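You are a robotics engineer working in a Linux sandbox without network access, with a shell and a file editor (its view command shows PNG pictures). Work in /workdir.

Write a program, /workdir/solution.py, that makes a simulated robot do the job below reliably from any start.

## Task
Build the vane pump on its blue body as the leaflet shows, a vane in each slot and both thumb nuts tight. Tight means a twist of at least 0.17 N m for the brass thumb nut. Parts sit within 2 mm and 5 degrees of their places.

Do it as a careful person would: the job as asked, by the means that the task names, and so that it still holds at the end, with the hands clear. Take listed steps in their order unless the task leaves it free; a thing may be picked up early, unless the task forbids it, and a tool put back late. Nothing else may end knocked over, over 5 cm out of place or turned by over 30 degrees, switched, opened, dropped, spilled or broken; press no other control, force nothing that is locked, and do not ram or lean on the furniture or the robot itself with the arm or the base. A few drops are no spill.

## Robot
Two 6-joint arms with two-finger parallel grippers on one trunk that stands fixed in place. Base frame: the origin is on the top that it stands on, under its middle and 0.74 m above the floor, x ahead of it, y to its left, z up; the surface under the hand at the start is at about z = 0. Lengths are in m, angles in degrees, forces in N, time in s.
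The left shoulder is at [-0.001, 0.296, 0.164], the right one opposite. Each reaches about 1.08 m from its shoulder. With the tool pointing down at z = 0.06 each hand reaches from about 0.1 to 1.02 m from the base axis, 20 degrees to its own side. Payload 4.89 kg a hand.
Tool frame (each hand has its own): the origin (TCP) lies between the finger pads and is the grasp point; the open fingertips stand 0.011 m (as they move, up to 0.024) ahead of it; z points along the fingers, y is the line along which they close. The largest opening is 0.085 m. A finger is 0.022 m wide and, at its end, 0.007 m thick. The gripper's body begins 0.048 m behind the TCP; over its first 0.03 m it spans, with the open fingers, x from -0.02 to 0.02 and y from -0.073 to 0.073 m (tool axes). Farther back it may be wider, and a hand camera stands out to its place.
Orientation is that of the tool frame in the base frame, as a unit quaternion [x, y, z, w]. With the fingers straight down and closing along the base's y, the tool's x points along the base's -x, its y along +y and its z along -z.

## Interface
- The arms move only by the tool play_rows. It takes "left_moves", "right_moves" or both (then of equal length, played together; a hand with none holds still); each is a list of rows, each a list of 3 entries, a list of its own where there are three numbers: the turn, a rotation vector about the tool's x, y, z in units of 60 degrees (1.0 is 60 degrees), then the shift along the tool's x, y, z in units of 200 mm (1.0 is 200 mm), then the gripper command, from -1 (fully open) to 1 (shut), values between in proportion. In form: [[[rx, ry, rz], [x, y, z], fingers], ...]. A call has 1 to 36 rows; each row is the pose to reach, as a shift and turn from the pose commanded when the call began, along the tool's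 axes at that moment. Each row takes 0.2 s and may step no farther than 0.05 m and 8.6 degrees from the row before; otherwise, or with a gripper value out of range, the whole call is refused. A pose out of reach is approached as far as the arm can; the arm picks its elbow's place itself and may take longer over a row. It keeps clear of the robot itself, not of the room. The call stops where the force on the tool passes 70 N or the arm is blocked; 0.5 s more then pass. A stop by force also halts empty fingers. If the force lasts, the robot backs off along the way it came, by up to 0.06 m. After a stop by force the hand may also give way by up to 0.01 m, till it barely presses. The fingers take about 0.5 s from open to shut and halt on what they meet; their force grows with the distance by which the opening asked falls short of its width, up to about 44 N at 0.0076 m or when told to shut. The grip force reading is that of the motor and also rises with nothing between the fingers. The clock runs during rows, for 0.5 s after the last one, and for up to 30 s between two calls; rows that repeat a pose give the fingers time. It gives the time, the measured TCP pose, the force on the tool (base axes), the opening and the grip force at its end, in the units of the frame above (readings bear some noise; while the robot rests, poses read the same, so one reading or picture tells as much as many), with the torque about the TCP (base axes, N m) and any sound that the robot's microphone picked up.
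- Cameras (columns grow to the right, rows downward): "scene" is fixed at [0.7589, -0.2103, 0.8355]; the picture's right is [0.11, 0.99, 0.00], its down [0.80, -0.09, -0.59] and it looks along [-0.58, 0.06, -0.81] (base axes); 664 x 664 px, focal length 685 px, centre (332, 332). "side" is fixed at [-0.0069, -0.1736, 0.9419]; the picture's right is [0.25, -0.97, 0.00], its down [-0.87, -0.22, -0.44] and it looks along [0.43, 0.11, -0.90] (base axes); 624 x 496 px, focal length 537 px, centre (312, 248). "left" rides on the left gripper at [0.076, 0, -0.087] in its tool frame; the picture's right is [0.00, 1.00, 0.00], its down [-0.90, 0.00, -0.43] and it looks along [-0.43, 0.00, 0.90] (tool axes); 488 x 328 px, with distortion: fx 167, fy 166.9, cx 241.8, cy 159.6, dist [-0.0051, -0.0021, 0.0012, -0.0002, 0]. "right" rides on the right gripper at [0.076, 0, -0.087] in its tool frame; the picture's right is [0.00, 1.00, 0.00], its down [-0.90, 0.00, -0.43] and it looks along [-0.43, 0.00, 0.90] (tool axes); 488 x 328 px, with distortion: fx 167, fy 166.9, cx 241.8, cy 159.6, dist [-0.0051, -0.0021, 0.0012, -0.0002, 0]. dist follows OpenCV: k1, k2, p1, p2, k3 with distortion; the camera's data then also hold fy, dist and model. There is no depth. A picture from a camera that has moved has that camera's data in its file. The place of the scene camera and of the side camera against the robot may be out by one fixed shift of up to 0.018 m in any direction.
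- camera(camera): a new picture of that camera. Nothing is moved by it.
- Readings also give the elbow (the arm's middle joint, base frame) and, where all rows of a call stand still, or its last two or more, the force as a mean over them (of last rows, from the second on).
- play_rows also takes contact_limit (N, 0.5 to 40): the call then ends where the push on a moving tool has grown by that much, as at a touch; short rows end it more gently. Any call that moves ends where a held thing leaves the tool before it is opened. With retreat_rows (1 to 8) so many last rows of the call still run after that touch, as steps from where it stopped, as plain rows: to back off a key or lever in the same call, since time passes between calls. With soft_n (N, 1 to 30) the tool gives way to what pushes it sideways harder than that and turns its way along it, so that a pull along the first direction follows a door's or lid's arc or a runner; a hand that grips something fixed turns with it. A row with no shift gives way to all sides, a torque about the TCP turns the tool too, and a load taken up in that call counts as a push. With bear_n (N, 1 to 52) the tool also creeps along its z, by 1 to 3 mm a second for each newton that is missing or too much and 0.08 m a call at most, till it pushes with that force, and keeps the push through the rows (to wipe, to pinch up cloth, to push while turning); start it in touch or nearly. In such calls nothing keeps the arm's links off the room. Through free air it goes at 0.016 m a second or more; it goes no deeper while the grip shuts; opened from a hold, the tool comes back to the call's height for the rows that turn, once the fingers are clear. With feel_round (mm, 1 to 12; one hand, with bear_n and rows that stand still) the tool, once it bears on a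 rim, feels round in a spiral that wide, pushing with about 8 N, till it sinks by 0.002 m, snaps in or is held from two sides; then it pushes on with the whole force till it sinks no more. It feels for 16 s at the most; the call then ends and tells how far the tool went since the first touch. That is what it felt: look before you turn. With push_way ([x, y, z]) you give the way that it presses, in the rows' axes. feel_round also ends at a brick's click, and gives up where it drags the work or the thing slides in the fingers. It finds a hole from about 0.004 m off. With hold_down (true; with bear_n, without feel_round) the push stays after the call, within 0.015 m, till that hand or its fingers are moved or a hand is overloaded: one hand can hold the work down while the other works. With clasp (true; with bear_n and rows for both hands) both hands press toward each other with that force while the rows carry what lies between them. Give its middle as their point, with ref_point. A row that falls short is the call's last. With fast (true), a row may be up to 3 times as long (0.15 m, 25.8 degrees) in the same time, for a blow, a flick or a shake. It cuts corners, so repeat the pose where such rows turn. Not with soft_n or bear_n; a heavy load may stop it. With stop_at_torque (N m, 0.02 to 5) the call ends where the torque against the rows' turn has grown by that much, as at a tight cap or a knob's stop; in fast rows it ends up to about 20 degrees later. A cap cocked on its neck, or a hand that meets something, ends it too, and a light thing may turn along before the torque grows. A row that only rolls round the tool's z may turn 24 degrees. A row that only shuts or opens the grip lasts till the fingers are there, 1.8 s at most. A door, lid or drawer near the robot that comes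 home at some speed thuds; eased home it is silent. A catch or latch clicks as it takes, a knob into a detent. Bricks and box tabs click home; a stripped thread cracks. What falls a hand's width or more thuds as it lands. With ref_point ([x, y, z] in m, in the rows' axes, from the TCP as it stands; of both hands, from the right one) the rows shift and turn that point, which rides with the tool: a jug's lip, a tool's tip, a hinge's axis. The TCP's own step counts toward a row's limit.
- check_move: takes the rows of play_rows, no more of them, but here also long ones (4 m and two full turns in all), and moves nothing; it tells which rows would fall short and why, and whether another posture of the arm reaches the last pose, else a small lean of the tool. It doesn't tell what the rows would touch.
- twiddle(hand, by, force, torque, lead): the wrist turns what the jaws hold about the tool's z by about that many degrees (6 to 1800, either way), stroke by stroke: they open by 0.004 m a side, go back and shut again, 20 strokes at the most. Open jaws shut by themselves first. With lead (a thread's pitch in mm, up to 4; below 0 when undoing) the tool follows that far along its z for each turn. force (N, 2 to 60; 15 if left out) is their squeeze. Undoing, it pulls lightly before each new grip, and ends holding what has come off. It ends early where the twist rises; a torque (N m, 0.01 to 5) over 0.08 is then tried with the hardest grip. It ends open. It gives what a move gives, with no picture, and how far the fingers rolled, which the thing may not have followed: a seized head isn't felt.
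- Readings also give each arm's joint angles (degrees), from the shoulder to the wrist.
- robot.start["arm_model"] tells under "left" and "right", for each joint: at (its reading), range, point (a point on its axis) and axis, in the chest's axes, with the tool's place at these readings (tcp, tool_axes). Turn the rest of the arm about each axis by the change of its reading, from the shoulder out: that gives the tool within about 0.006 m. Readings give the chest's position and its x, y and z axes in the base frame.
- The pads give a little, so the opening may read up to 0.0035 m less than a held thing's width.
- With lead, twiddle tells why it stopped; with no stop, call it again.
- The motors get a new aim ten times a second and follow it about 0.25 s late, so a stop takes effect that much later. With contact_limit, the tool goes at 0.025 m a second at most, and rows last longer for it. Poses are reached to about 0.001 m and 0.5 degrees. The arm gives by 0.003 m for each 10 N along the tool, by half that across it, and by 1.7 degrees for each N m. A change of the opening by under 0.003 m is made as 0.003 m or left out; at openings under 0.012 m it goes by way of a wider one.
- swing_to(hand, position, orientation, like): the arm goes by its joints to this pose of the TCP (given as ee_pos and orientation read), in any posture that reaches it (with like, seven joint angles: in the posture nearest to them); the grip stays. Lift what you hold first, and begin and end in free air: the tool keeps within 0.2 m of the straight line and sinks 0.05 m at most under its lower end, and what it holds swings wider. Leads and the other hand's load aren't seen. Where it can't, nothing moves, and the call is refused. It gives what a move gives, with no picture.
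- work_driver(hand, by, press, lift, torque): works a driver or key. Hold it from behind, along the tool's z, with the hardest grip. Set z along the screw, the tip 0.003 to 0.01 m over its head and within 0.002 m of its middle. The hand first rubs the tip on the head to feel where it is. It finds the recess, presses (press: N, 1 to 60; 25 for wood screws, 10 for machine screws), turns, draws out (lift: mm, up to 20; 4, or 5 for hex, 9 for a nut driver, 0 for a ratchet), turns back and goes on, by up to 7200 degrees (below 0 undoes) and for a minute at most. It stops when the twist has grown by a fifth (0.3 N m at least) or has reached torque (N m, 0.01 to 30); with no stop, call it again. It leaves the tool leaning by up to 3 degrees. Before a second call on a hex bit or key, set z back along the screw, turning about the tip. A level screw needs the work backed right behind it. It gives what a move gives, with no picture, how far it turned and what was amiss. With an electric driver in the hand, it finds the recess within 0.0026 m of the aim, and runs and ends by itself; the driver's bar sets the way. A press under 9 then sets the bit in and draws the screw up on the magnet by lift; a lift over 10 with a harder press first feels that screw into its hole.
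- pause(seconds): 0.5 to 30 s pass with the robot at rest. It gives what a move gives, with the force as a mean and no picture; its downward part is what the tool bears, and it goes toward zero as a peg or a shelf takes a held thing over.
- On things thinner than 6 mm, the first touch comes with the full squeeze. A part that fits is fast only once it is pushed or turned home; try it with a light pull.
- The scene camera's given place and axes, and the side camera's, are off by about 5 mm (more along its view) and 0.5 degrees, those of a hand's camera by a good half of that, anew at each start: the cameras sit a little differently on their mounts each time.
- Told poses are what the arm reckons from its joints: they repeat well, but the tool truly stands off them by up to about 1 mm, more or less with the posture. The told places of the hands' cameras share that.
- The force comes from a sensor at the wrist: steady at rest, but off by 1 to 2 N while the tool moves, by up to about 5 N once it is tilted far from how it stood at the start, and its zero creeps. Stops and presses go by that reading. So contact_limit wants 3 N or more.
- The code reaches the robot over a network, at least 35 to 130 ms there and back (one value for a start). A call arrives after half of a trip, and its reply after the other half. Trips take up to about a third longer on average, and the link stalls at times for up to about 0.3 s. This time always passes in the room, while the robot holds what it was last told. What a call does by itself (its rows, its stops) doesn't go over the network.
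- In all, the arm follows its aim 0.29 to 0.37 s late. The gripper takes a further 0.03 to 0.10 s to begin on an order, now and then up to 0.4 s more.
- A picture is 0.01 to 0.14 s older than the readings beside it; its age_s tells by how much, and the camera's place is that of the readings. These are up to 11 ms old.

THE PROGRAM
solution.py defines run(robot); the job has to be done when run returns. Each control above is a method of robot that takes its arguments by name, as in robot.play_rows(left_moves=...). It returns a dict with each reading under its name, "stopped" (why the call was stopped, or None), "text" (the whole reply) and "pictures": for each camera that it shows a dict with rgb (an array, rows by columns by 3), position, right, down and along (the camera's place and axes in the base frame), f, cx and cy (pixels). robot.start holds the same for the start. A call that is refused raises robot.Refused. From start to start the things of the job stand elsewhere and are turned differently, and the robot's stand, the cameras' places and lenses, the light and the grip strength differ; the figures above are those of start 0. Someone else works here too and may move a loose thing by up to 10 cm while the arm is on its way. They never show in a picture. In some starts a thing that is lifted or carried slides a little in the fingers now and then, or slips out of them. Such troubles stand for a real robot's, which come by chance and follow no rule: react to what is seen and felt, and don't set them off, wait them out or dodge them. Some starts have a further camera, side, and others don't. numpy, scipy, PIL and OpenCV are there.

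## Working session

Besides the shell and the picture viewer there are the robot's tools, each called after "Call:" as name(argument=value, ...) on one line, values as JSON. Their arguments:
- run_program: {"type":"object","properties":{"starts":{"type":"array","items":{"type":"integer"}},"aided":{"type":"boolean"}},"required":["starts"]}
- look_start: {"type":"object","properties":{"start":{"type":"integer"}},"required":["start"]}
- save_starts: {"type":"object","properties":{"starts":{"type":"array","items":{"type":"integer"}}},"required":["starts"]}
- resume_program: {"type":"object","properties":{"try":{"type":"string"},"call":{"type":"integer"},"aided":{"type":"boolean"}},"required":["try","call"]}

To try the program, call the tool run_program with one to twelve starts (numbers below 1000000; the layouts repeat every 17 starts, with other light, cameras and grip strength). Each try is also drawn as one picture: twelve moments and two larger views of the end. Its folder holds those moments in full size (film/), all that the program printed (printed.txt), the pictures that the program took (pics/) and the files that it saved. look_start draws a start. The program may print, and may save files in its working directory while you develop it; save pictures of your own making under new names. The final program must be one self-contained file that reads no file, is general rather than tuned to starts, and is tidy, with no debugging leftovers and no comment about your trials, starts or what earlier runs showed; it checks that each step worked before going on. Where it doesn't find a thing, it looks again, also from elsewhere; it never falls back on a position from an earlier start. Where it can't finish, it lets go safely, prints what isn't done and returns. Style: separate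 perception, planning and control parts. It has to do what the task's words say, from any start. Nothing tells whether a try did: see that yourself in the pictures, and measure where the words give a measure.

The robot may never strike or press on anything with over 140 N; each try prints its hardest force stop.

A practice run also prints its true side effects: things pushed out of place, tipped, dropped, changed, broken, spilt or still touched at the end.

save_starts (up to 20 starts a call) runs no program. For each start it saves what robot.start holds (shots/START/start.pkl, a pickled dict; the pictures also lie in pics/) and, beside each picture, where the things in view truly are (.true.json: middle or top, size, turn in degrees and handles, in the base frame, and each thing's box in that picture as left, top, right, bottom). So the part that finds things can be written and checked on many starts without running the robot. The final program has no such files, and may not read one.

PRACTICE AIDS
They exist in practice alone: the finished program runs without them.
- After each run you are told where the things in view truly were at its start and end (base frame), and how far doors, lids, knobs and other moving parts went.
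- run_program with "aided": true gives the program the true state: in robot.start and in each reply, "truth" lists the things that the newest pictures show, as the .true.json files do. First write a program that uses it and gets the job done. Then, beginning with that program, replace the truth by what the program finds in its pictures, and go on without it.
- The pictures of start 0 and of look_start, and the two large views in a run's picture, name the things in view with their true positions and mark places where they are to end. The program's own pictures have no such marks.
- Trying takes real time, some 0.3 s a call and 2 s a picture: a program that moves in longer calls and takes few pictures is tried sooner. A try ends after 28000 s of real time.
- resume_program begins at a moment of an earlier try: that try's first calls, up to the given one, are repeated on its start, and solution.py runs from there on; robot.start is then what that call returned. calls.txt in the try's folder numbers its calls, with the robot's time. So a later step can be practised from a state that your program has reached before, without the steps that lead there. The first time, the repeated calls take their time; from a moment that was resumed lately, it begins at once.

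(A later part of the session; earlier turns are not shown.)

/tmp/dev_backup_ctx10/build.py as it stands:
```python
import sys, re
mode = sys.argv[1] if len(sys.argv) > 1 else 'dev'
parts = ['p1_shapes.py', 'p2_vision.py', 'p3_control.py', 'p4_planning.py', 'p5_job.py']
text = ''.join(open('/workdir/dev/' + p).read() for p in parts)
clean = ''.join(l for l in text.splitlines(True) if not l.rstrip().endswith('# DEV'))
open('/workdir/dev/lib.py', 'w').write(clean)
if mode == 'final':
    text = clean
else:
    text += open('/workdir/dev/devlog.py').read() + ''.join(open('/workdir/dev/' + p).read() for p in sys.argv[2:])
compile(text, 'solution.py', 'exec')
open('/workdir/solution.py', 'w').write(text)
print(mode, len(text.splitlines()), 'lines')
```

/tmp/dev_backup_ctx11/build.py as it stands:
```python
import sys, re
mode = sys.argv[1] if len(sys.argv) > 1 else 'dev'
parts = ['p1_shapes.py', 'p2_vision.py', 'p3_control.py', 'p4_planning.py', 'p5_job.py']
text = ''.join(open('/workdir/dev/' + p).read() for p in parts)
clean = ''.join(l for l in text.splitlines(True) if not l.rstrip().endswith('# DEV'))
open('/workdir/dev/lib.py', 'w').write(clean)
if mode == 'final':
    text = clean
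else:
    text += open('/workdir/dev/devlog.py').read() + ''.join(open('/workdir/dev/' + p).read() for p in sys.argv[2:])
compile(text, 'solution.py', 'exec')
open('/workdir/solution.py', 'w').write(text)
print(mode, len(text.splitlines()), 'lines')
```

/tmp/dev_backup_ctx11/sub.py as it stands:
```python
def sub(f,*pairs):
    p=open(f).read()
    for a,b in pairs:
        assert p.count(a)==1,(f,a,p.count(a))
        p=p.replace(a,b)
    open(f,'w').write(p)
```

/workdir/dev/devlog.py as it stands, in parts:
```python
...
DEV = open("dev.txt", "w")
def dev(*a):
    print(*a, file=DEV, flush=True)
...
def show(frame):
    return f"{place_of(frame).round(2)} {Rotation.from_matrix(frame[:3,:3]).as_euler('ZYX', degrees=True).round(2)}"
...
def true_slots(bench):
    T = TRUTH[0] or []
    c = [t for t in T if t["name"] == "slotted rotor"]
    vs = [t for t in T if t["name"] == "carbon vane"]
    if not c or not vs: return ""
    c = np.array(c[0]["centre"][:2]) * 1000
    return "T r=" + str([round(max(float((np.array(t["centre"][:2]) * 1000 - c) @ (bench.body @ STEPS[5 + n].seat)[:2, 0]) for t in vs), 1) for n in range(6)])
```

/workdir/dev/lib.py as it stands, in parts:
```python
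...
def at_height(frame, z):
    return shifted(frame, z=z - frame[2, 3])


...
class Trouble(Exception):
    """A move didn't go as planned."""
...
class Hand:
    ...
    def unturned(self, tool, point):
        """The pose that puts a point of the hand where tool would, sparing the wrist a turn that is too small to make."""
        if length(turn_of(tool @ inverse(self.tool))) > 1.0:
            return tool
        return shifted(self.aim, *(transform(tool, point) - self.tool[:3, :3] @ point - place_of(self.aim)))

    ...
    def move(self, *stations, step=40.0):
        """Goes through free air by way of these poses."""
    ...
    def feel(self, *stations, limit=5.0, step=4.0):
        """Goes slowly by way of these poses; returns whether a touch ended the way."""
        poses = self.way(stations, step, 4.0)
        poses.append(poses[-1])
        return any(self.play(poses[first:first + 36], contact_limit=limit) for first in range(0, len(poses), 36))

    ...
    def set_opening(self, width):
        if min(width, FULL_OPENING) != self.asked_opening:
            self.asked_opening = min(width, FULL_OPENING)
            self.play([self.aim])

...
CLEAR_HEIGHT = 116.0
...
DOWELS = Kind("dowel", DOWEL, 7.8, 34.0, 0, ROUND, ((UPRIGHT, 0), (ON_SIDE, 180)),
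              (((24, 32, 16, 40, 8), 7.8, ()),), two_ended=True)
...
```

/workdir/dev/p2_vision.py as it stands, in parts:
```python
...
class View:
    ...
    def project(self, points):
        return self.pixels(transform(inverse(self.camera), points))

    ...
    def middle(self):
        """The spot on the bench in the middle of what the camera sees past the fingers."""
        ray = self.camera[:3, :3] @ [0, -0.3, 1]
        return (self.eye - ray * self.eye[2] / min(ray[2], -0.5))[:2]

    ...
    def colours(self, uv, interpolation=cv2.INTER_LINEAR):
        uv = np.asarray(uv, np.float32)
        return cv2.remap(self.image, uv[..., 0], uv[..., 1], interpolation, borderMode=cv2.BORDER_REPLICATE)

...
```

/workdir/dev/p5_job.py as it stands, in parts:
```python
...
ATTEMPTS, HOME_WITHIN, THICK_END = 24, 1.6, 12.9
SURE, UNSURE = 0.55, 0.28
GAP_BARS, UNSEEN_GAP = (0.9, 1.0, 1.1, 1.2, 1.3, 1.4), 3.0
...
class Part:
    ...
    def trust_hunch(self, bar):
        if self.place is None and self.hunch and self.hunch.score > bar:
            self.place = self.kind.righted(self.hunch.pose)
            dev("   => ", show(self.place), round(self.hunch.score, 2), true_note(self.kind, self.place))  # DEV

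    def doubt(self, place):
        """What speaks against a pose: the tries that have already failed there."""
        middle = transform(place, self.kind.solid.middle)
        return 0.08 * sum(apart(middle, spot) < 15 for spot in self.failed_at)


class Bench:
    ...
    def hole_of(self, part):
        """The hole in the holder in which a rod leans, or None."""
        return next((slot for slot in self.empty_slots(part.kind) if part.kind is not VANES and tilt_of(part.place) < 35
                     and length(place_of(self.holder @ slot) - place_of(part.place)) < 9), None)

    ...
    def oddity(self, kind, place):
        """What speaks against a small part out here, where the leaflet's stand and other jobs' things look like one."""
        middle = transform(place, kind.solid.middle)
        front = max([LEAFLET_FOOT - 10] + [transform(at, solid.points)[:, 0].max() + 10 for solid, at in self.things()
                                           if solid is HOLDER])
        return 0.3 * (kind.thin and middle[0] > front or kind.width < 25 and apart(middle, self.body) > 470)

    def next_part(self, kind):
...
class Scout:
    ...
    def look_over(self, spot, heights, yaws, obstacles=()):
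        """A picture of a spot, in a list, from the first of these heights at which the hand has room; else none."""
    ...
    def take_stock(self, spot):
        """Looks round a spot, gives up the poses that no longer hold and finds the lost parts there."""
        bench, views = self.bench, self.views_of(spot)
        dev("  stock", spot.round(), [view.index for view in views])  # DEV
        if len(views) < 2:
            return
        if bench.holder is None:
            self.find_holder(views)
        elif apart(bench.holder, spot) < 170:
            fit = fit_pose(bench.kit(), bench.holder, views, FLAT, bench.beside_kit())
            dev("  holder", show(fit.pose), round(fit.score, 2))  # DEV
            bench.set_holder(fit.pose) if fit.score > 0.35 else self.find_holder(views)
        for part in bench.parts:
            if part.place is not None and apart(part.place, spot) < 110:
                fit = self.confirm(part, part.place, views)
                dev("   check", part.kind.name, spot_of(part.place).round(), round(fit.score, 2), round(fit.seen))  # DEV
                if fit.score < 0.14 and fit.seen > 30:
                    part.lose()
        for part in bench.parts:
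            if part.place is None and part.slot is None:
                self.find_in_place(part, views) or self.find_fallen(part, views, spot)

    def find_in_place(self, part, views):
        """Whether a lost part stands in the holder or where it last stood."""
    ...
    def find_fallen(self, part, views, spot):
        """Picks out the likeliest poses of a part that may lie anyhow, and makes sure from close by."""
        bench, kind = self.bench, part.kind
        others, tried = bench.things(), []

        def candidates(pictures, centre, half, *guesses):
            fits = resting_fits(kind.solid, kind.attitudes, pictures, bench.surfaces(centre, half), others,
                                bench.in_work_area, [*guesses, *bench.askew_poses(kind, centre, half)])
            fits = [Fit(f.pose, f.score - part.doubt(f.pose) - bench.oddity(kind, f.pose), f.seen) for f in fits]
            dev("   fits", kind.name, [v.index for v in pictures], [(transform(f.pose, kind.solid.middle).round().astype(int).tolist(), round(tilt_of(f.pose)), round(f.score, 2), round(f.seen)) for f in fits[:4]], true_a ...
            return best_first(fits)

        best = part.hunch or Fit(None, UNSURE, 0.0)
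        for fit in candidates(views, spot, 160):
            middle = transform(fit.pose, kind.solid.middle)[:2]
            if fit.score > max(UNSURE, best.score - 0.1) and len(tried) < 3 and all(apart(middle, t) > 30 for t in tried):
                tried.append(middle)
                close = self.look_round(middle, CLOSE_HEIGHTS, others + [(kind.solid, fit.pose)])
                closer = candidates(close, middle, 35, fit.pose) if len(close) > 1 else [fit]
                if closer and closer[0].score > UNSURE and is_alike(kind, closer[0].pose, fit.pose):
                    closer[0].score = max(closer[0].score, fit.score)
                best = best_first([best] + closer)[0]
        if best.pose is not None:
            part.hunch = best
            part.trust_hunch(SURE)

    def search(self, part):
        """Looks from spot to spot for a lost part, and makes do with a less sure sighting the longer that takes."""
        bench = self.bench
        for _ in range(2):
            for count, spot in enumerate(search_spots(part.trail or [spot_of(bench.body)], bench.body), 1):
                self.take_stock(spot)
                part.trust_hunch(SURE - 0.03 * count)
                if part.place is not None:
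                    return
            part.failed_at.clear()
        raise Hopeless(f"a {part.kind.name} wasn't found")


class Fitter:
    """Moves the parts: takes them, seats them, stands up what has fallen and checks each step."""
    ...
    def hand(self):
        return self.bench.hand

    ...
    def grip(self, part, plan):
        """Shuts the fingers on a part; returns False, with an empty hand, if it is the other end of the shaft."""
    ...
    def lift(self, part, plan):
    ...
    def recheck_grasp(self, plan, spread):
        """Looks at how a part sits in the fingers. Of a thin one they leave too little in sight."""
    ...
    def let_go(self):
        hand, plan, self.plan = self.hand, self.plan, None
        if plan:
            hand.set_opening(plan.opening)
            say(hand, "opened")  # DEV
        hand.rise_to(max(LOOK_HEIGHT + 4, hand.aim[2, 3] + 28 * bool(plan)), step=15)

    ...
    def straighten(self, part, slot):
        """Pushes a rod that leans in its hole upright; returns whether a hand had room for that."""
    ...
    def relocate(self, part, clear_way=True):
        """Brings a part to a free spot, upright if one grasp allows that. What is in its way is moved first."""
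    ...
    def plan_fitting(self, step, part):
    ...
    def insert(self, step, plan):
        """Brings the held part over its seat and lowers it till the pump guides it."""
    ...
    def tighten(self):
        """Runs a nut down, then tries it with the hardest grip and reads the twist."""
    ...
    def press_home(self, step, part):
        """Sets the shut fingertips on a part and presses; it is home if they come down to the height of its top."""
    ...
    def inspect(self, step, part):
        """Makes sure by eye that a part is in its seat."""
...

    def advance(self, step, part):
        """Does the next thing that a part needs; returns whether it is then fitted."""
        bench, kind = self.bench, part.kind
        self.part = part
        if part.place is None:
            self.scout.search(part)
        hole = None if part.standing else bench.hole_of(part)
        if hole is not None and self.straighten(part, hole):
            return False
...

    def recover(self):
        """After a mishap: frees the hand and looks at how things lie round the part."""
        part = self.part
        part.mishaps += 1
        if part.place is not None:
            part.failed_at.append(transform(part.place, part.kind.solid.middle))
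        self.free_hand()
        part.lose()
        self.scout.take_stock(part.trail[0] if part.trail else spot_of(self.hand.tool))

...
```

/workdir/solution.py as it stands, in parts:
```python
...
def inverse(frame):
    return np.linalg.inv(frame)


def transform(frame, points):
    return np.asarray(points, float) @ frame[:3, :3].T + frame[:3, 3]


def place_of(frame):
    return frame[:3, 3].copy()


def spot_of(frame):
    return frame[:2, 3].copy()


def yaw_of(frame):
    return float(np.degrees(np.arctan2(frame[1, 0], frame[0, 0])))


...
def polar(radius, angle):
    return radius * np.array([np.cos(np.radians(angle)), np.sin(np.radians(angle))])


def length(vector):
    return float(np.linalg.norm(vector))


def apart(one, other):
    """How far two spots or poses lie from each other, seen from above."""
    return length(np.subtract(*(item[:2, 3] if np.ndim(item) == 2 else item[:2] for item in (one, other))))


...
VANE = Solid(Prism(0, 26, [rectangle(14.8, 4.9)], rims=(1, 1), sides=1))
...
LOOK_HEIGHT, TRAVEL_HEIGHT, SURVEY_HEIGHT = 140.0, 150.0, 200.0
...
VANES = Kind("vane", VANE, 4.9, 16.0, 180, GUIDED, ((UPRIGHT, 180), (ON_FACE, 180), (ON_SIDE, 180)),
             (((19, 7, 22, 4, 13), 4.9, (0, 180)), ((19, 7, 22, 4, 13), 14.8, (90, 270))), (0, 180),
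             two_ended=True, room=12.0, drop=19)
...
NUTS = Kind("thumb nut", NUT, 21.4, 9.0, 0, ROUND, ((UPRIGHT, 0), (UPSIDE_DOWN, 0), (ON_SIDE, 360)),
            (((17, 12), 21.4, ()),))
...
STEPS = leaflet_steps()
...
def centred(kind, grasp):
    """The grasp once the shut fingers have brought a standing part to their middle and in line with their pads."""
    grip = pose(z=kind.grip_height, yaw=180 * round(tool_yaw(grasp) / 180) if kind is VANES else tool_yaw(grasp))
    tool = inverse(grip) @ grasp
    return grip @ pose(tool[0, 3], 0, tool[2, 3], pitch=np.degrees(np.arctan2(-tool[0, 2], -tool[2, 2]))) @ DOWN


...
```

```bash
cd /workdir/dev && python - <<'EOF'
from sub import sub
p = open('p2_vision.py').read()
p += '''

def slot_lightness(view, seat):
    """How light a slot of the rotor looks from the side, against the rotor's top: a vane is grey, an empty slot black."""
    lines = ([[(along, side * across, VANE.height) for along in range(-1, 5)] for side in (-1, 1)] for across in (0.8, 6.5))
    inside, beside = (np.median(view.colours(view.project(transform(seat, line))).sum(-1)) for line in lines)
    return float(inside / max(beside, 1.0))
'''
open('p2_vision.py', 'w').write(p)
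sub('p5_job.py',
 ("SURE, UNSURE = 0.55, 0.28", "SURE, UNSURE, FILLED_SLOT = 0.55, 0.28, 0.33"),
 ('''        """What speaks against a small part out here, where the leaflet's stand and other jobs' things look like one."""''',
  '''        """What speaks against a part out here, where the leaflet with its pictures or another job's things may pass for it."""'''),
 ('''        return 0.3 * (kind.thin and middle[0] > front or kind.width < 25 and apart(middle, self.body) > 470)
''', '''        beyond = np.clip((middle[0] - front) / (1 if kind.thin else 50), 0, 1) * (kind is not NUTS)
        return 0.3 * max(beyond, kind.width < 25 and apart(middle, self.body) > 470)

    def is_home(self, step, part):
        """Whether a part already sits in its seat, as one may that has slipped from the fingers right above it."""
        miss = inverse(self.body @ step.seat) @ part.place
        return step.kind is not NUTS and part.standing and length(place_of(miss)) < 2.5
'''),
 ("self.find_in_place(part, views) or self.find_fallen(part, views, spot)\n",
  "self.find_in_place(part, views) or self.find_fallen(part, views, spot) or self.find_in_rotor(part, spot)\n"),
 ('''        """Picks out the likeliest poses of a part that may lie anyhow, and makes sure from close by."""''',
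  '''        """Whether a lost part is seen lying anyhow. The likeliest poses are picked out and checked from close by."""'''),
 ('''            part.hunch = best
            part.trust_hunch(SURE)
''', '''            part.hunch = best
            part.trust_hunch(SURE)
        return part.place is not None

    def find_in_rotor(self, part, spot):
        """Whether a vane that was lost over its slot has dropped into it, where its edges don't show."""
        step = STEPS[len(self.bench.fitted)]
        seat = self.bench.body @ step.seat
        if part.kind is step.kind is VANES and apart(spot, seat) < 25 and part.doubt(seat) < 0.2:
            views = [view for yaw in yaw_of(seat) + np.array([90, -90])
                     for view in self.look_over(spot_of(seat) - polar(60, yaw), (LOOK_HEIGHT,), (yaw, yaw - 25, yaw + 25))]
            dev("   slot lightness", [(view.index, round(slot_lightness(view, seat), 2)) for view in views], true_slots(self.bench))  # DEV
            if views and np.mean([slot_lightness(view, seat) for view in views]) > FILLED_SLOT:
                part.place = seat
        return part.place is not None
'''))
p = open('p5_job.py').read()
i, j = p.index('    def advance'), p.index('    def recover')
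p = p[:i] + '''    def seat(self, step, part, plan):
        """Takes a part, puts it in its seat and lets go; returns False if it has to be taken anew."""
        kind = part.kind
        if not self.grip(part, plan):
            return False
        if not (kind is NUTS and apart(part.place, plan.goal) < 3):
            plan.grasp = centred(kind, inverse(part.place) @ self.hand.tool)
            self.recheck_grasp(plan, (1, 0.3, 0, 0, 0, 2))
            self.lift(part, plan)
            self.insert(step, plan)
        part.place = plan.goal
        if kind is NUTS:
            self.tighten()
        self.let_go()
        return True

    def advance(self, step, part):
        """Does the next thing that a part needs; returns whether it is then fitted."""
        bench = self.bench
        self.part = part
        if part.place is None:
            self.scout.search(part)
        hole = None if part.standing else bench.hole_of(part)
        if hole is not None and self.straighten(part, hole):
            return False
        home = bench.is_home(step, part)
        plan = None if home and not part.doubt(part.place) else self.plan_fitting(step, part)
        if not (plan or home):
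            self.relocate(part)
            return False
        if plan and not self.seat(step, part, plan):
            return False
        seated = inverse(bench.body) @ part.place
        self.press_home(step, part)
        self.inspect(step, part)
        bench.parts.remove(part)
        bench.fitted[step] = seated
        return True

''' + p[j:]
open('p5_job.py', 'w').write(p)
EOF
python build.py final >/dev/null; awk 'length > 124 {print FILENAME": "FNR": "length}' ../solution.py; grep -n "def seat\|\.seat(" ../solution.py | head -4
```

```text
../solution.py: 1584: 127
1247:def seatings(hand, kind, seat, grasp, obstacles):
2149:    def seat(self, step, part, plan):
2179:        if plan and not self.seat(step, part, plan):
```

```bash
cd /workdir/dev && python - <<'EOF'
from sub import sub
sub('p5_job.py',
 ('"""What speaks against a part out here, where the leaflet with its pictures or another job\'s things may pass for it."""',
  '"""What speaks against a part out here, where the leaflet\'s pictures or other jobs\' things may pass for it."""'),
 ("        if part.kind is step.kind is VANES and apart(spot, seat) < 25 and part.doubt(seat) < 0.2:\n",
  "        lost_there = all(apart(near, seat) < 25 for near in [spot] + part.trail[:1])\n"
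  "        if part.kind is step.kind is VANES and lost_there and part.doubt(seat) < 0.1:\n"),
 ("    def seat(self, step, part, plan):", "    def put_in(self, step, part, plan):"),
 ("not self.seat(step, part, plan)", "not self.put_in(step, part, plan)"))
EOF
cat > e18.py <<'EOF'


_real_insert, _dropped, _rng = Fitter.insert, set(), []
def _insert(self, step, plan):
    hand = self.hand
    if not _rng: _rng.append(np.random.default_rng(int(abs(hand.robot.start["left_ee_pos"][0]) * 1e4)))
    rng = _rng[0]
    if step in _dropped or step.name in ("dowel 2", "thumb nut 2", "vane 2", "vane 5"):
        return _real_insert(self, step, plan)
    _dropped.add(step)
    h = rng.choice([-3, 2, 6, 15] if step.kind is VANES else [1, 3] if step.kind in (DOWELS, NUTS) else [-8, -3, 3])
    tool = lambda z: hand.unturned(at_height(plan.goal, z) @ plan.grasp, place_of(inverse(plan.grasp)))
    above = tool(CLEAR_HEIGHT - 5)
    hand.move(at_height(above, hand.aim[2, 3]), above)
    hand.feel(tool(step.entry + max(h, 7)), limit=6)
    self.recheck_grasp(plan, (3, 0.3, 3, 0.5, 4, 3))
    hand.feel(tool(step.entry + max(h, 2)), limit=6)
    hand.feel(tool(step.entry + h), limit=6, step=3)
    hand.set_opening(plan.opening)
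    dev("DROPPED", step.name, h)
    raise Trouble(f"let go at {h}")
Fitter.insert = _insert
EOF
python build.py dev e18.py
```

```text
dev 2374 lines
```

Call:
run_program(starts=[2,5,8,11], aided=true)

```text
start 2: the program ran to its end; ended at 2901 s after 1466 calls; force stops 0; side effects: none; picture: runs/062_start2/film.png
truly, at the start (base frame, m): pump dowel middle [0.259, 0.056, 0.029], turned 176.0 degrees; pump dowel middle [0.253, -0.039, 0.029], turned 176.0 degrees; hex drive shaft middle [0.256, 0.008, 0.053], turned -94.0 degrees; slotted rotor middle [0.243, 0.382, 0.013], turned -116.0 degrees; carbon vane middle [0.173, 0.062, 0.018], turned -94.0 degrees; carbon vane middle [0.17, 0.014, 0.018], turned -94.0 degrees; carbon vane middle [0.167, -0.034, 0.018], turned -94.0 degrees; carbon vane middle [0.211, 0.06, 0.018], turned -94.0 degrees; carbon vane middle [0.208, 0.012, 0.018], turned -94.0 degrees; carbon vane middle [0.205, -0.036, 0.018], turned -94.0 degrees; black cam ring middle [0.057, 0.161, 0.013], turned 45.0 degrees; pump cover middle [0.395, 0.309, 0.013], turned -149.0 degrees; brass thumb nut middle [0.383, 0.195, 0.011], turned -46.0 degrees; brass thumb nut middle [0.434, -0.053, 0.011], turned -8.0 degrees; vane holder middle [0.216, 0.011, 0.007], turned -94.0 degrees; vane pump leaflet middle [0.61, 0.197, 0.133], turned -84.0 degrees
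truly, at the end (base frame, m): pump dowel middle [0.333, 0.17, 0.05], turned -179.0 degrees; pump dowel middle [0.253, 0.129, 0.05], turned 180.0 degrees; hex drive shaft middle [0.29, 0.155, 0.056], turned -89.0 degrees; slotted rotor middle [0.29, 0.155, 0.053], turned -149.0 degrees; carbon vane middle [0.289, 0.175, 0.053], turned -89.0 degrees; carbon vane middle [0.272, 0.165, 0.053], turned -29.0 degrees; carbon vane middle [0.272, 0.145, 0.053], turned 31.0 degrees; carbon vane middle [0.29, 0.134, 0.053], turned -90.0 degrees; carbon vane middle [0.307, 0.145, 0.053], turned 150.0 degrees; carbon vane middle [0.307, 0.165, 0.053], turned -149.0 degrees; black cam ring middle [0.293, 0.155, 0.053], turned -90.0 degrees; pump cover middle [0.293, 0.155, 0.079], turned -90.0 degrees; brass thumb nut middle [0.383, 0.195, 0.011], turned -46.0 degrees; brass thumb nut middle [0.434, -0.053, 0.011], turned -8.0 degrees; black iron gear middle [0.25, -0.33, 0.006], turned -87.0 degrees; yellow brass gear middle [0.255, -0.24, 0.006], turned -93.0 degrees
dowel 1: let go at 3.
shaft: let go at -3.
cam ring: let go at 3.
rotor: let go at -3.
vane 1: let go at -3.
vane 3: let go at 6.
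vane 4: let go at -3.
vane 6: let go at 6.
cover: let go at -3.
Stopped: a cover wasn't found. Not done: cover, thumb nut 1, thumb nut 2.

start 5: the program ran to its end; ended at 3016 s after 1690 calls; force stops 0; side effects: none; picture: runs/062_start5/film.png
truly, at the start (base frame, m): pump dowel middle [0.287, -0.086, 0.029], turned -172.0 degrees; pump dowel middle [0.3, -0.181, 0.029], turned -172.0 degrees; hex drive shaft middle [0.294, -0.134, 0.053], turned -82.0 degrees; slotted rotor middle [0.182, 0.287, 0.013], turned -169.0 degrees; carbon vane middle [0.202, -0.098, 0.018], turned -82.0 degrees; carbon vane middle [0.209, -0.146, 0.018], turned -82.0 degrees; carbon vane middle [0.215, -0.193, 0.018], turned -82.0 degrees; carbon vane middle [0.239, -0.093, 0.018], turned -82.0 degrees; carbon vane middle [0.246, -0.14, 0.018], turned -82.0 degrees; carbon vane middle [0.253, -0.188, 0.018], turned -82.0 degrees; black cam ring middle [0.153, 0.033, 0.013], turned -119.0 degrees; pump cover middle [0.34, 0.249, 0.013], turned 109.0 degrees; brass thumb nut middle [0.384, 0.019, 0.011], turned -103.0 degrees; brass thumb nut middle [0.311, -0.268, 0.011], turned -124.0 degrees; vane pump leaflet middle [0.596, 0.079, 0.133], turned -92.0 degrees; bright steel gear middle [0.35, -0.34, 0.006], turned -91.0 degrees
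truly, at the end (base frame, m): pump dowel middle [0.333, 0.07, 0.05], turned -149.0 degrees; pump dowel middle [0.253, 0.029, 0.05], turned -180.0 degrees; hex drive shaft middle [0.29, 0.055, 0.056], turned -90.0 degrees; slotted rotor middle [0.29, 0.054, 0.053], turned -150.0 degrees; carbon vane middle [0.29, 0.074, 0.053], turned -89.0 degrees; carbon vane middle [0.272, 0.065, 0.053], turned 150.0 degrees; carbon vane middle [0.272, 0.044, 0.053], turned -150.0 degrees; carbon vane middle [0.29, 0.035, 0.053], turned -90.0 degrees; carbon vane middle [0.307, 0.045, 0.053], turned 150.0 degrees; carbon vane middle [0.307, 0.064, 0.053], turned -150.0 degrees; black cam ring middle [0.293, 0.055, 0.053], turned -90.0 degrees; pump cover middle [0.293, 0.055, 0.079], turned -90.0 degrees; brass thumb nut middle [0.384, 0.019, 0.011], turned -103.0 degrees; brass thumb nut middle [0.311, -0.268, 0.011], turned -124.0 degrees; yellow brass gear middle [0.255, -0.34, 0.006], turned -93.0 degrees; black iron gear middle [0.25, -0.43, 0.006], turned -87.0 degrees
dowel 1: let go at 3.
shaft: let go at -8.
cam ring: let go at -3.
rotor: let go at -3.
vane 1: let go at 2.
vane 3: let go at 15.
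vane 4: let go at 2.
vane 6: let go at 15.
cover: the cover isn't between the fingers.
cover: let go at -3.
cover: a move of the right arm was refused: row 1 steps farther than a row can; nothing moved.
Stopped: a cover wasn't found. Not done: cover, thumb nut 1, thumb nut 2.

start 8: the program ran to its end; ended at 2744 s after 1454 calls; force stops 0; side effects: none; picture: runs/062_start8/film.png
truly, at the start (base frame, m): pump dowel middle [0.379, -0.021, 0.029], turned 162.0 degrees; pump dowel middle [0.349, -0.112, 0.029], turned 162.0 degrees; hex drive shaft middle [0.364, -0.066, 0.053], turned -108.0 degrees; slotted rotor middle [0.268, 0.287, 0.013], turned 17.0 degrees; carbon vane middle [0.297, 0.006, 0.018], turned -108.0 degrees; carbon vane middle [0.282, -0.039, 0.018], turned -108.0 degrees; carbon vane middle [0.267, -0.085, 0.018], turned -108.0 degrees; carbon vane middle [0.333, -0.006, 0.018], turned -108.0 degrees; carbon vane middle [0.318, -0.051, 0.018], turned -108.0 degrees; carbon vane middle [0.303, -0.097, 0.018], turned -108.0 degrees; black cam ring middle [0.119, 0.087, 0.013], turned 105.0 degrees; pump cover middle [0.425, 0.199, 0.013], turned 35.0 degrees; brass thumb nut middle [0.246, -0.185, 0.011], turned -27.0 degrees; brass thumb nut middle [0.207, -0.082, 0.011], turned -86.0 degrees; vane pump leaflet middle [0.622, 0.26, 0.133], turned -88.0 degrees; change gear leaflet middle [0.589, -0.485, 0.133], turned -90.0 degrees
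truly, at the end (base frame, m): pump dowel middle [0.333, 0.171, 0.05], turned 179.0 degrees; pump dowel middle [0.253, 0.129, 0.05], turned 180.0 degrees; hex drive shaft middle [0.29, 0.155, 0.056], turned -93.0 degrees; slotted rotor middle [0.29, 0.155, 0.053], turned 27.0 degrees; carbon vane middle [0.291, 0.174, 0.053], turned -94.0 degrees; carbon vane middle [0.273, 0.166, 0.053], turned -33.0 degrees; carbon vane middle [0.272, 0.146, 0.053], turned 27.0 degrees; carbon vane middle [0.289, 0.135, 0.053], turned -93.0 degrees; carbon vane middle [0.307, 0.144, 0.053], turned 147.0 degrees; carbon vane middle [0.307, 0.164, 0.053], turned -153.0 degrees; black cam ring middle [0.293, 0.155, 0.053], turned -90.0 degrees; pump cover middle [0.293, 0.155, 0.079], turned -90.0 degrees; brass thumb nut middle [0.246, -0.185, 0.011], turned -27.0 degrees; brass thumb nut middle [0.207, -0.082, 0.011], turned -86.0 degrees
dowel 1: let go at 1.
shaft: let go at -3.
cam ring: the cam ring isn't at its place.
cam ring: let go at -8.
rotor: let go at 3.
vane 1: let go at 2.
vane 3: let go at 2.
vane 4: let go at 15.
vane 6: let go at -3.
cover: let go at -8.
Stopped: a cover wasn't found. Not done: cover, thumb nut 1, thumb nut 2.

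start 11: the program ran to its end; ended at 2314 s after 1405 calls; force stops 0; side effects: none; picture: runs/062_start11/film.png
truly, at the start (base frame, m): pump dowel middle [0.283, -0.087, 0.029], turned 151.0 degrees; pump dowel middle [0.237, -0.171, 0.029], turned 151.0 degrees; hex drive shaft middle [0.26, -0.129, 0.053], turned -119.0 degrees; slotted rotor middle [0.367, 0.142, 0.013], turned -156.0 degrees; carbon vane middle [0.208, -0.045, 0.018], turned -119.0 degrees; carbon vane middle [0.185, -0.087, 0.018], turned -119.0 degrees; carbon vane middle [0.162, -0.129, 0.018], turned -119.0 degrees; carbon vane middle [0.241, -0.064, 0.018], turned -119.0 degrees; carbon vane middle [0.218, -0.106, 0.018], turned -119.0 degrees; carbon vane middle [0.195, -0.148, 0.018], turned -119.0 degrees; black cam ring middle [0.119, 0.168, 0.013], turned 132.0 degrees; pump cover middle [0.352, 0.403, 0.013], turned 62.0 degrees; brass thumb nut middle [0.44, -0.049, 0.011], turned 157.0 degrees; brass thumb nut middle [0.485, -0.11, 0.011], turned 158.0 degrees; vane pump leaflet middle [0.603, 0.184, 0.133], turned -91.0 degrees; bright steel gear middle [0.35, -0.34, 0.006], turned -91.0 degrees
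truly, at the end (base frame, m): pump dowel middle [0.333, 0.07, 0.05], turned -150.0 degrees; pump dowel middle [0.253, 0.029, 0.05], turned 180.0 degrees; hex drive shaft middle [0.29, 0.055, 0.056], turned -90.0 degrees; slotted rotor middle [0.29, 0.055, 0.053], turned -90.0 degrees; carbon vane middle [0.29, 0.076, 0.053], turned -90.0 degrees; carbon vane middle [0.273, 0.065, 0.053], turned 150.0 degrees; carbon vane middle [0.272, 0.045, 0.053], turned -149.0 degrees; carbon vane middle [0.29, 0.035, 0.053], turned -90.0 degrees; carbon vane middle [0.307, 0.046, 0.053], turned 150.0 degrees; carbon vane middle [0.307, 0.065, 0.053], turned -150.0 degrees; black cam ring middle [0.293, 0.055, 0.053], turned -90.0 degrees; pump cover middle [0.293, 0.055, 0.079], turned -90.0 degrees; brass thumb nut middle [0.44, -0.049, 0.011], turned 157.0 degrees; brass thumb nut middle [0.485, -0.11, 0.011], turned 158.0 degrees; black iron gear middle [0.25, -0.43, 0.006], turned -87.0 degrees; yellow brass gear middle [0.255, -0.34, 0.006], turned -93.0 degrees
dowel 1: let go at 3.
shaft: let go at -8.
cam ring: let go at 3.
rotor: let go at 3.
vane 1: let go at -3.
vane 3: the part slipped from the fingers.
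vane 3: let go at -3.
vane 4: let go at -3.
vane 6: let go at 15.
cover: let go at 3.
Stopped: a cover wasn't found. Not done: cover, thumb nut 1, thumb nut 2.
```

```bash
cp /workdir/dev/final_v3.py /workdir/solution.py; cd /workdir/dev; ls; wc -l p*.py final_v3.py; cat v.sh; cat e18.py; cat e10a.py
```

```text
ba.py
base.py
build.py
cam.py
chk.py
chk2.py
data.py
devlog.py
dm.py
dz.py
e1.py
e10.py
e10a.py
e11.py
e12.py
e13.py
e14.py
e15.py
e17.py
e18.py
e2.py
e3.py
e4.py
e5.py
e6.py
e7.py
e8.py
e9.py
final_v1.py
final_v2.py
final_v3.py
lay.py
layouts.py
lib.py
m1.py
m2.py
m3.py
mont.py
old_p1.py
old_p2.py
old_p3.py
old_p4.py
old_p5.py
p1_shapes.py
p2_vision.py
p3_control.py
p4_planning.py
p5_job.py
pin.py
probe.py
proto.py
proto2.py
proto3.py
proto4.py
protolib.py
slides.py
st1.py
st2.py
sub.py
t1.py
t10.py
t11.py
t12.py
t13.py
t14.py
t15.py
t16.py
t17.py
t18.py
t19.py
t2.py
t20.py
t21.py
t22.py
t23.py
t24.py
t25.py
t26.py
t27.py
t28.py
t3.py
t4.py
t5.py
t6.py
t7.py
t8.py
t9.py
tools.py
unused.py
v.sh
v1.py
vf1.py
vf2.py
vm1.py
vm2.py
vm3.py
vm4.py
vm5.py
vm6.py
vm7.py
   334 p1_shapes.py
   447 p2_vision.py
   278 p3_control.py
   400 p4_planning.py
   820 p5_job.py
    23 pin.py
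    23 probe.py
    82 proto.py
    10 proto2.py
    11 proto3.py
    32 proto4.py
    78 protolib.py
  2203 final_v3.py
  4741 total
#!/bin/bash
# usage: v.sh run [from-pattern] [to-pattern]
cat /workdir/runs/$1/dev.txt | grep -v "^\[{" | grep -v "  push " | sed 's/: p=.* F=/ F=/; s/array//g; s/np.float64//g; s/ M=\[[^]]*\]//; s/  */ /g; s/\[ /[/g; s/ \]/]/g' | cut -c1-${W:-170} | if [ -n "$2" ]; then sed -n "/$2/,/${3:-zzzz}/p"; else cat; fi


_real_insert, _dropped, _rng = Fitter.insert, set(), []
def _insert(self, step, plan):
    hand = self.hand
    if not _rng: _rng.append(np.random.default_rng(int(abs(hand.robot.start["left_ee_pos"][0]) * 1e4)))
    rng = _rng[0]
    if step in _dropped or step.name in ("dowel 2", "thumb nut 2", "vane 2", "vane 5"):
        return _real_insert(self, step, plan)
    _dropped.add(step)
    h = rng.choice([-3, 2, 6, 15] if step.kind is VANES else [1, 3] if step.kind in (DOWELS, NUTS) else [-8, -3, 3])
    tool = lambda z: hand.unturned(at_height(plan.goal, z) @ plan.grasp, place_of(inverse(plan.grasp)))
    above = tool(CLEAR_HEIGHT - 5)
    hand.move(at_height(above, hand.aim[2, 3]), above)
    hand.feel(tool(step.entry + max(h, 7)), limit=6)
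    self.recheck_grasp(plan, (3, 0.3, 3, 0.5, 4, 3))
    hand.feel(tool(step.entry + max(h, 2)), limit=6)
    hand.feel(tool(step.entry + h), limit=6, step=3)
    hand.set_opening(plan.opening)
    dev("DROPPED", step.name, h)
    raise Trouble(f"let go at {h}")
Fitter.insert = _insert


def run(robot):
    if "arm_model" not in robot.start:
        robot.start["arm_model"] = {"left": {"point": [[0.06, 0.42, 0]]}, "right": {"point": [[0.06, -0.42, 0]]}}
    robot = _Spy(robot)
    bench = Bench(robot)
    scout = Scout(bench)
    fitter = Fitter(bench, scout)
    try:
        for hand in bench.hands:
            if abs(hand.heading(hand.aim)) > 120 or hand.aim[0, 3] < -100: hand.parked = True
        gone = STEPS[:DONE + 1]
        lost = None
        for step in gone:
            lost = next(p for p in bench.parts if p.kind is step.kind)
            bench.parts.remove(lost)
        _pump = Bench.pump
        views = scout.survey() if DONE < 3 else None
        if DONE >= 3:
            for hand in bench.hands: hand.park()
            for hand in bench.hands:
                bench.use(hand)
                for step in STEPS[:DONE]: bench.fitted[step] = step.seat
                views = []
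                for tool in calibration_poses(hand, BODY_AT[:2, 3]):
                    hand.move(tool) if views else hand.travel(tool, TRAVEL_HEIGHT)
                    views.append(hand.look())
                if len(views) < 4: continue
                pieces = [p for p in bench.pump() if p[0] in (BODY, RING)]
                fit = fit_pose(pieces, BODY_AT, views, reaches=(5, 4, 3) + WIDE, calibrate=True)
                hand.mount.calibrated = True
                fit = fit_pose(pieces, fit.pose, views, reaches=NARROW, calibrate=True)
                dev("cal", show(fit.pose), fit.score)
                bench.bodies[hand] = fit.pose
        for step in STEPS[:DONE]: bench.fitted[step] = step.seat
        lost.slot = None
        lost.trail = [np.array(TRAIL)]
        bench.parts.append(lost)
        if DONE == 11: fitter.bed_vanes()
        else: fitter.fit(STEPS[DONE])
        print("fitted")
    except (Hopeless, Trouble) as reason:
        print("Stopped", reason)
    except Exception:
        print(traceback.format_exc())
    finally:
        save_log()
        fitter.withdraw()
DONE, TRAIL, BODY_AT = 4, (290., 55.), pose(290, 55, 0, -90)
```

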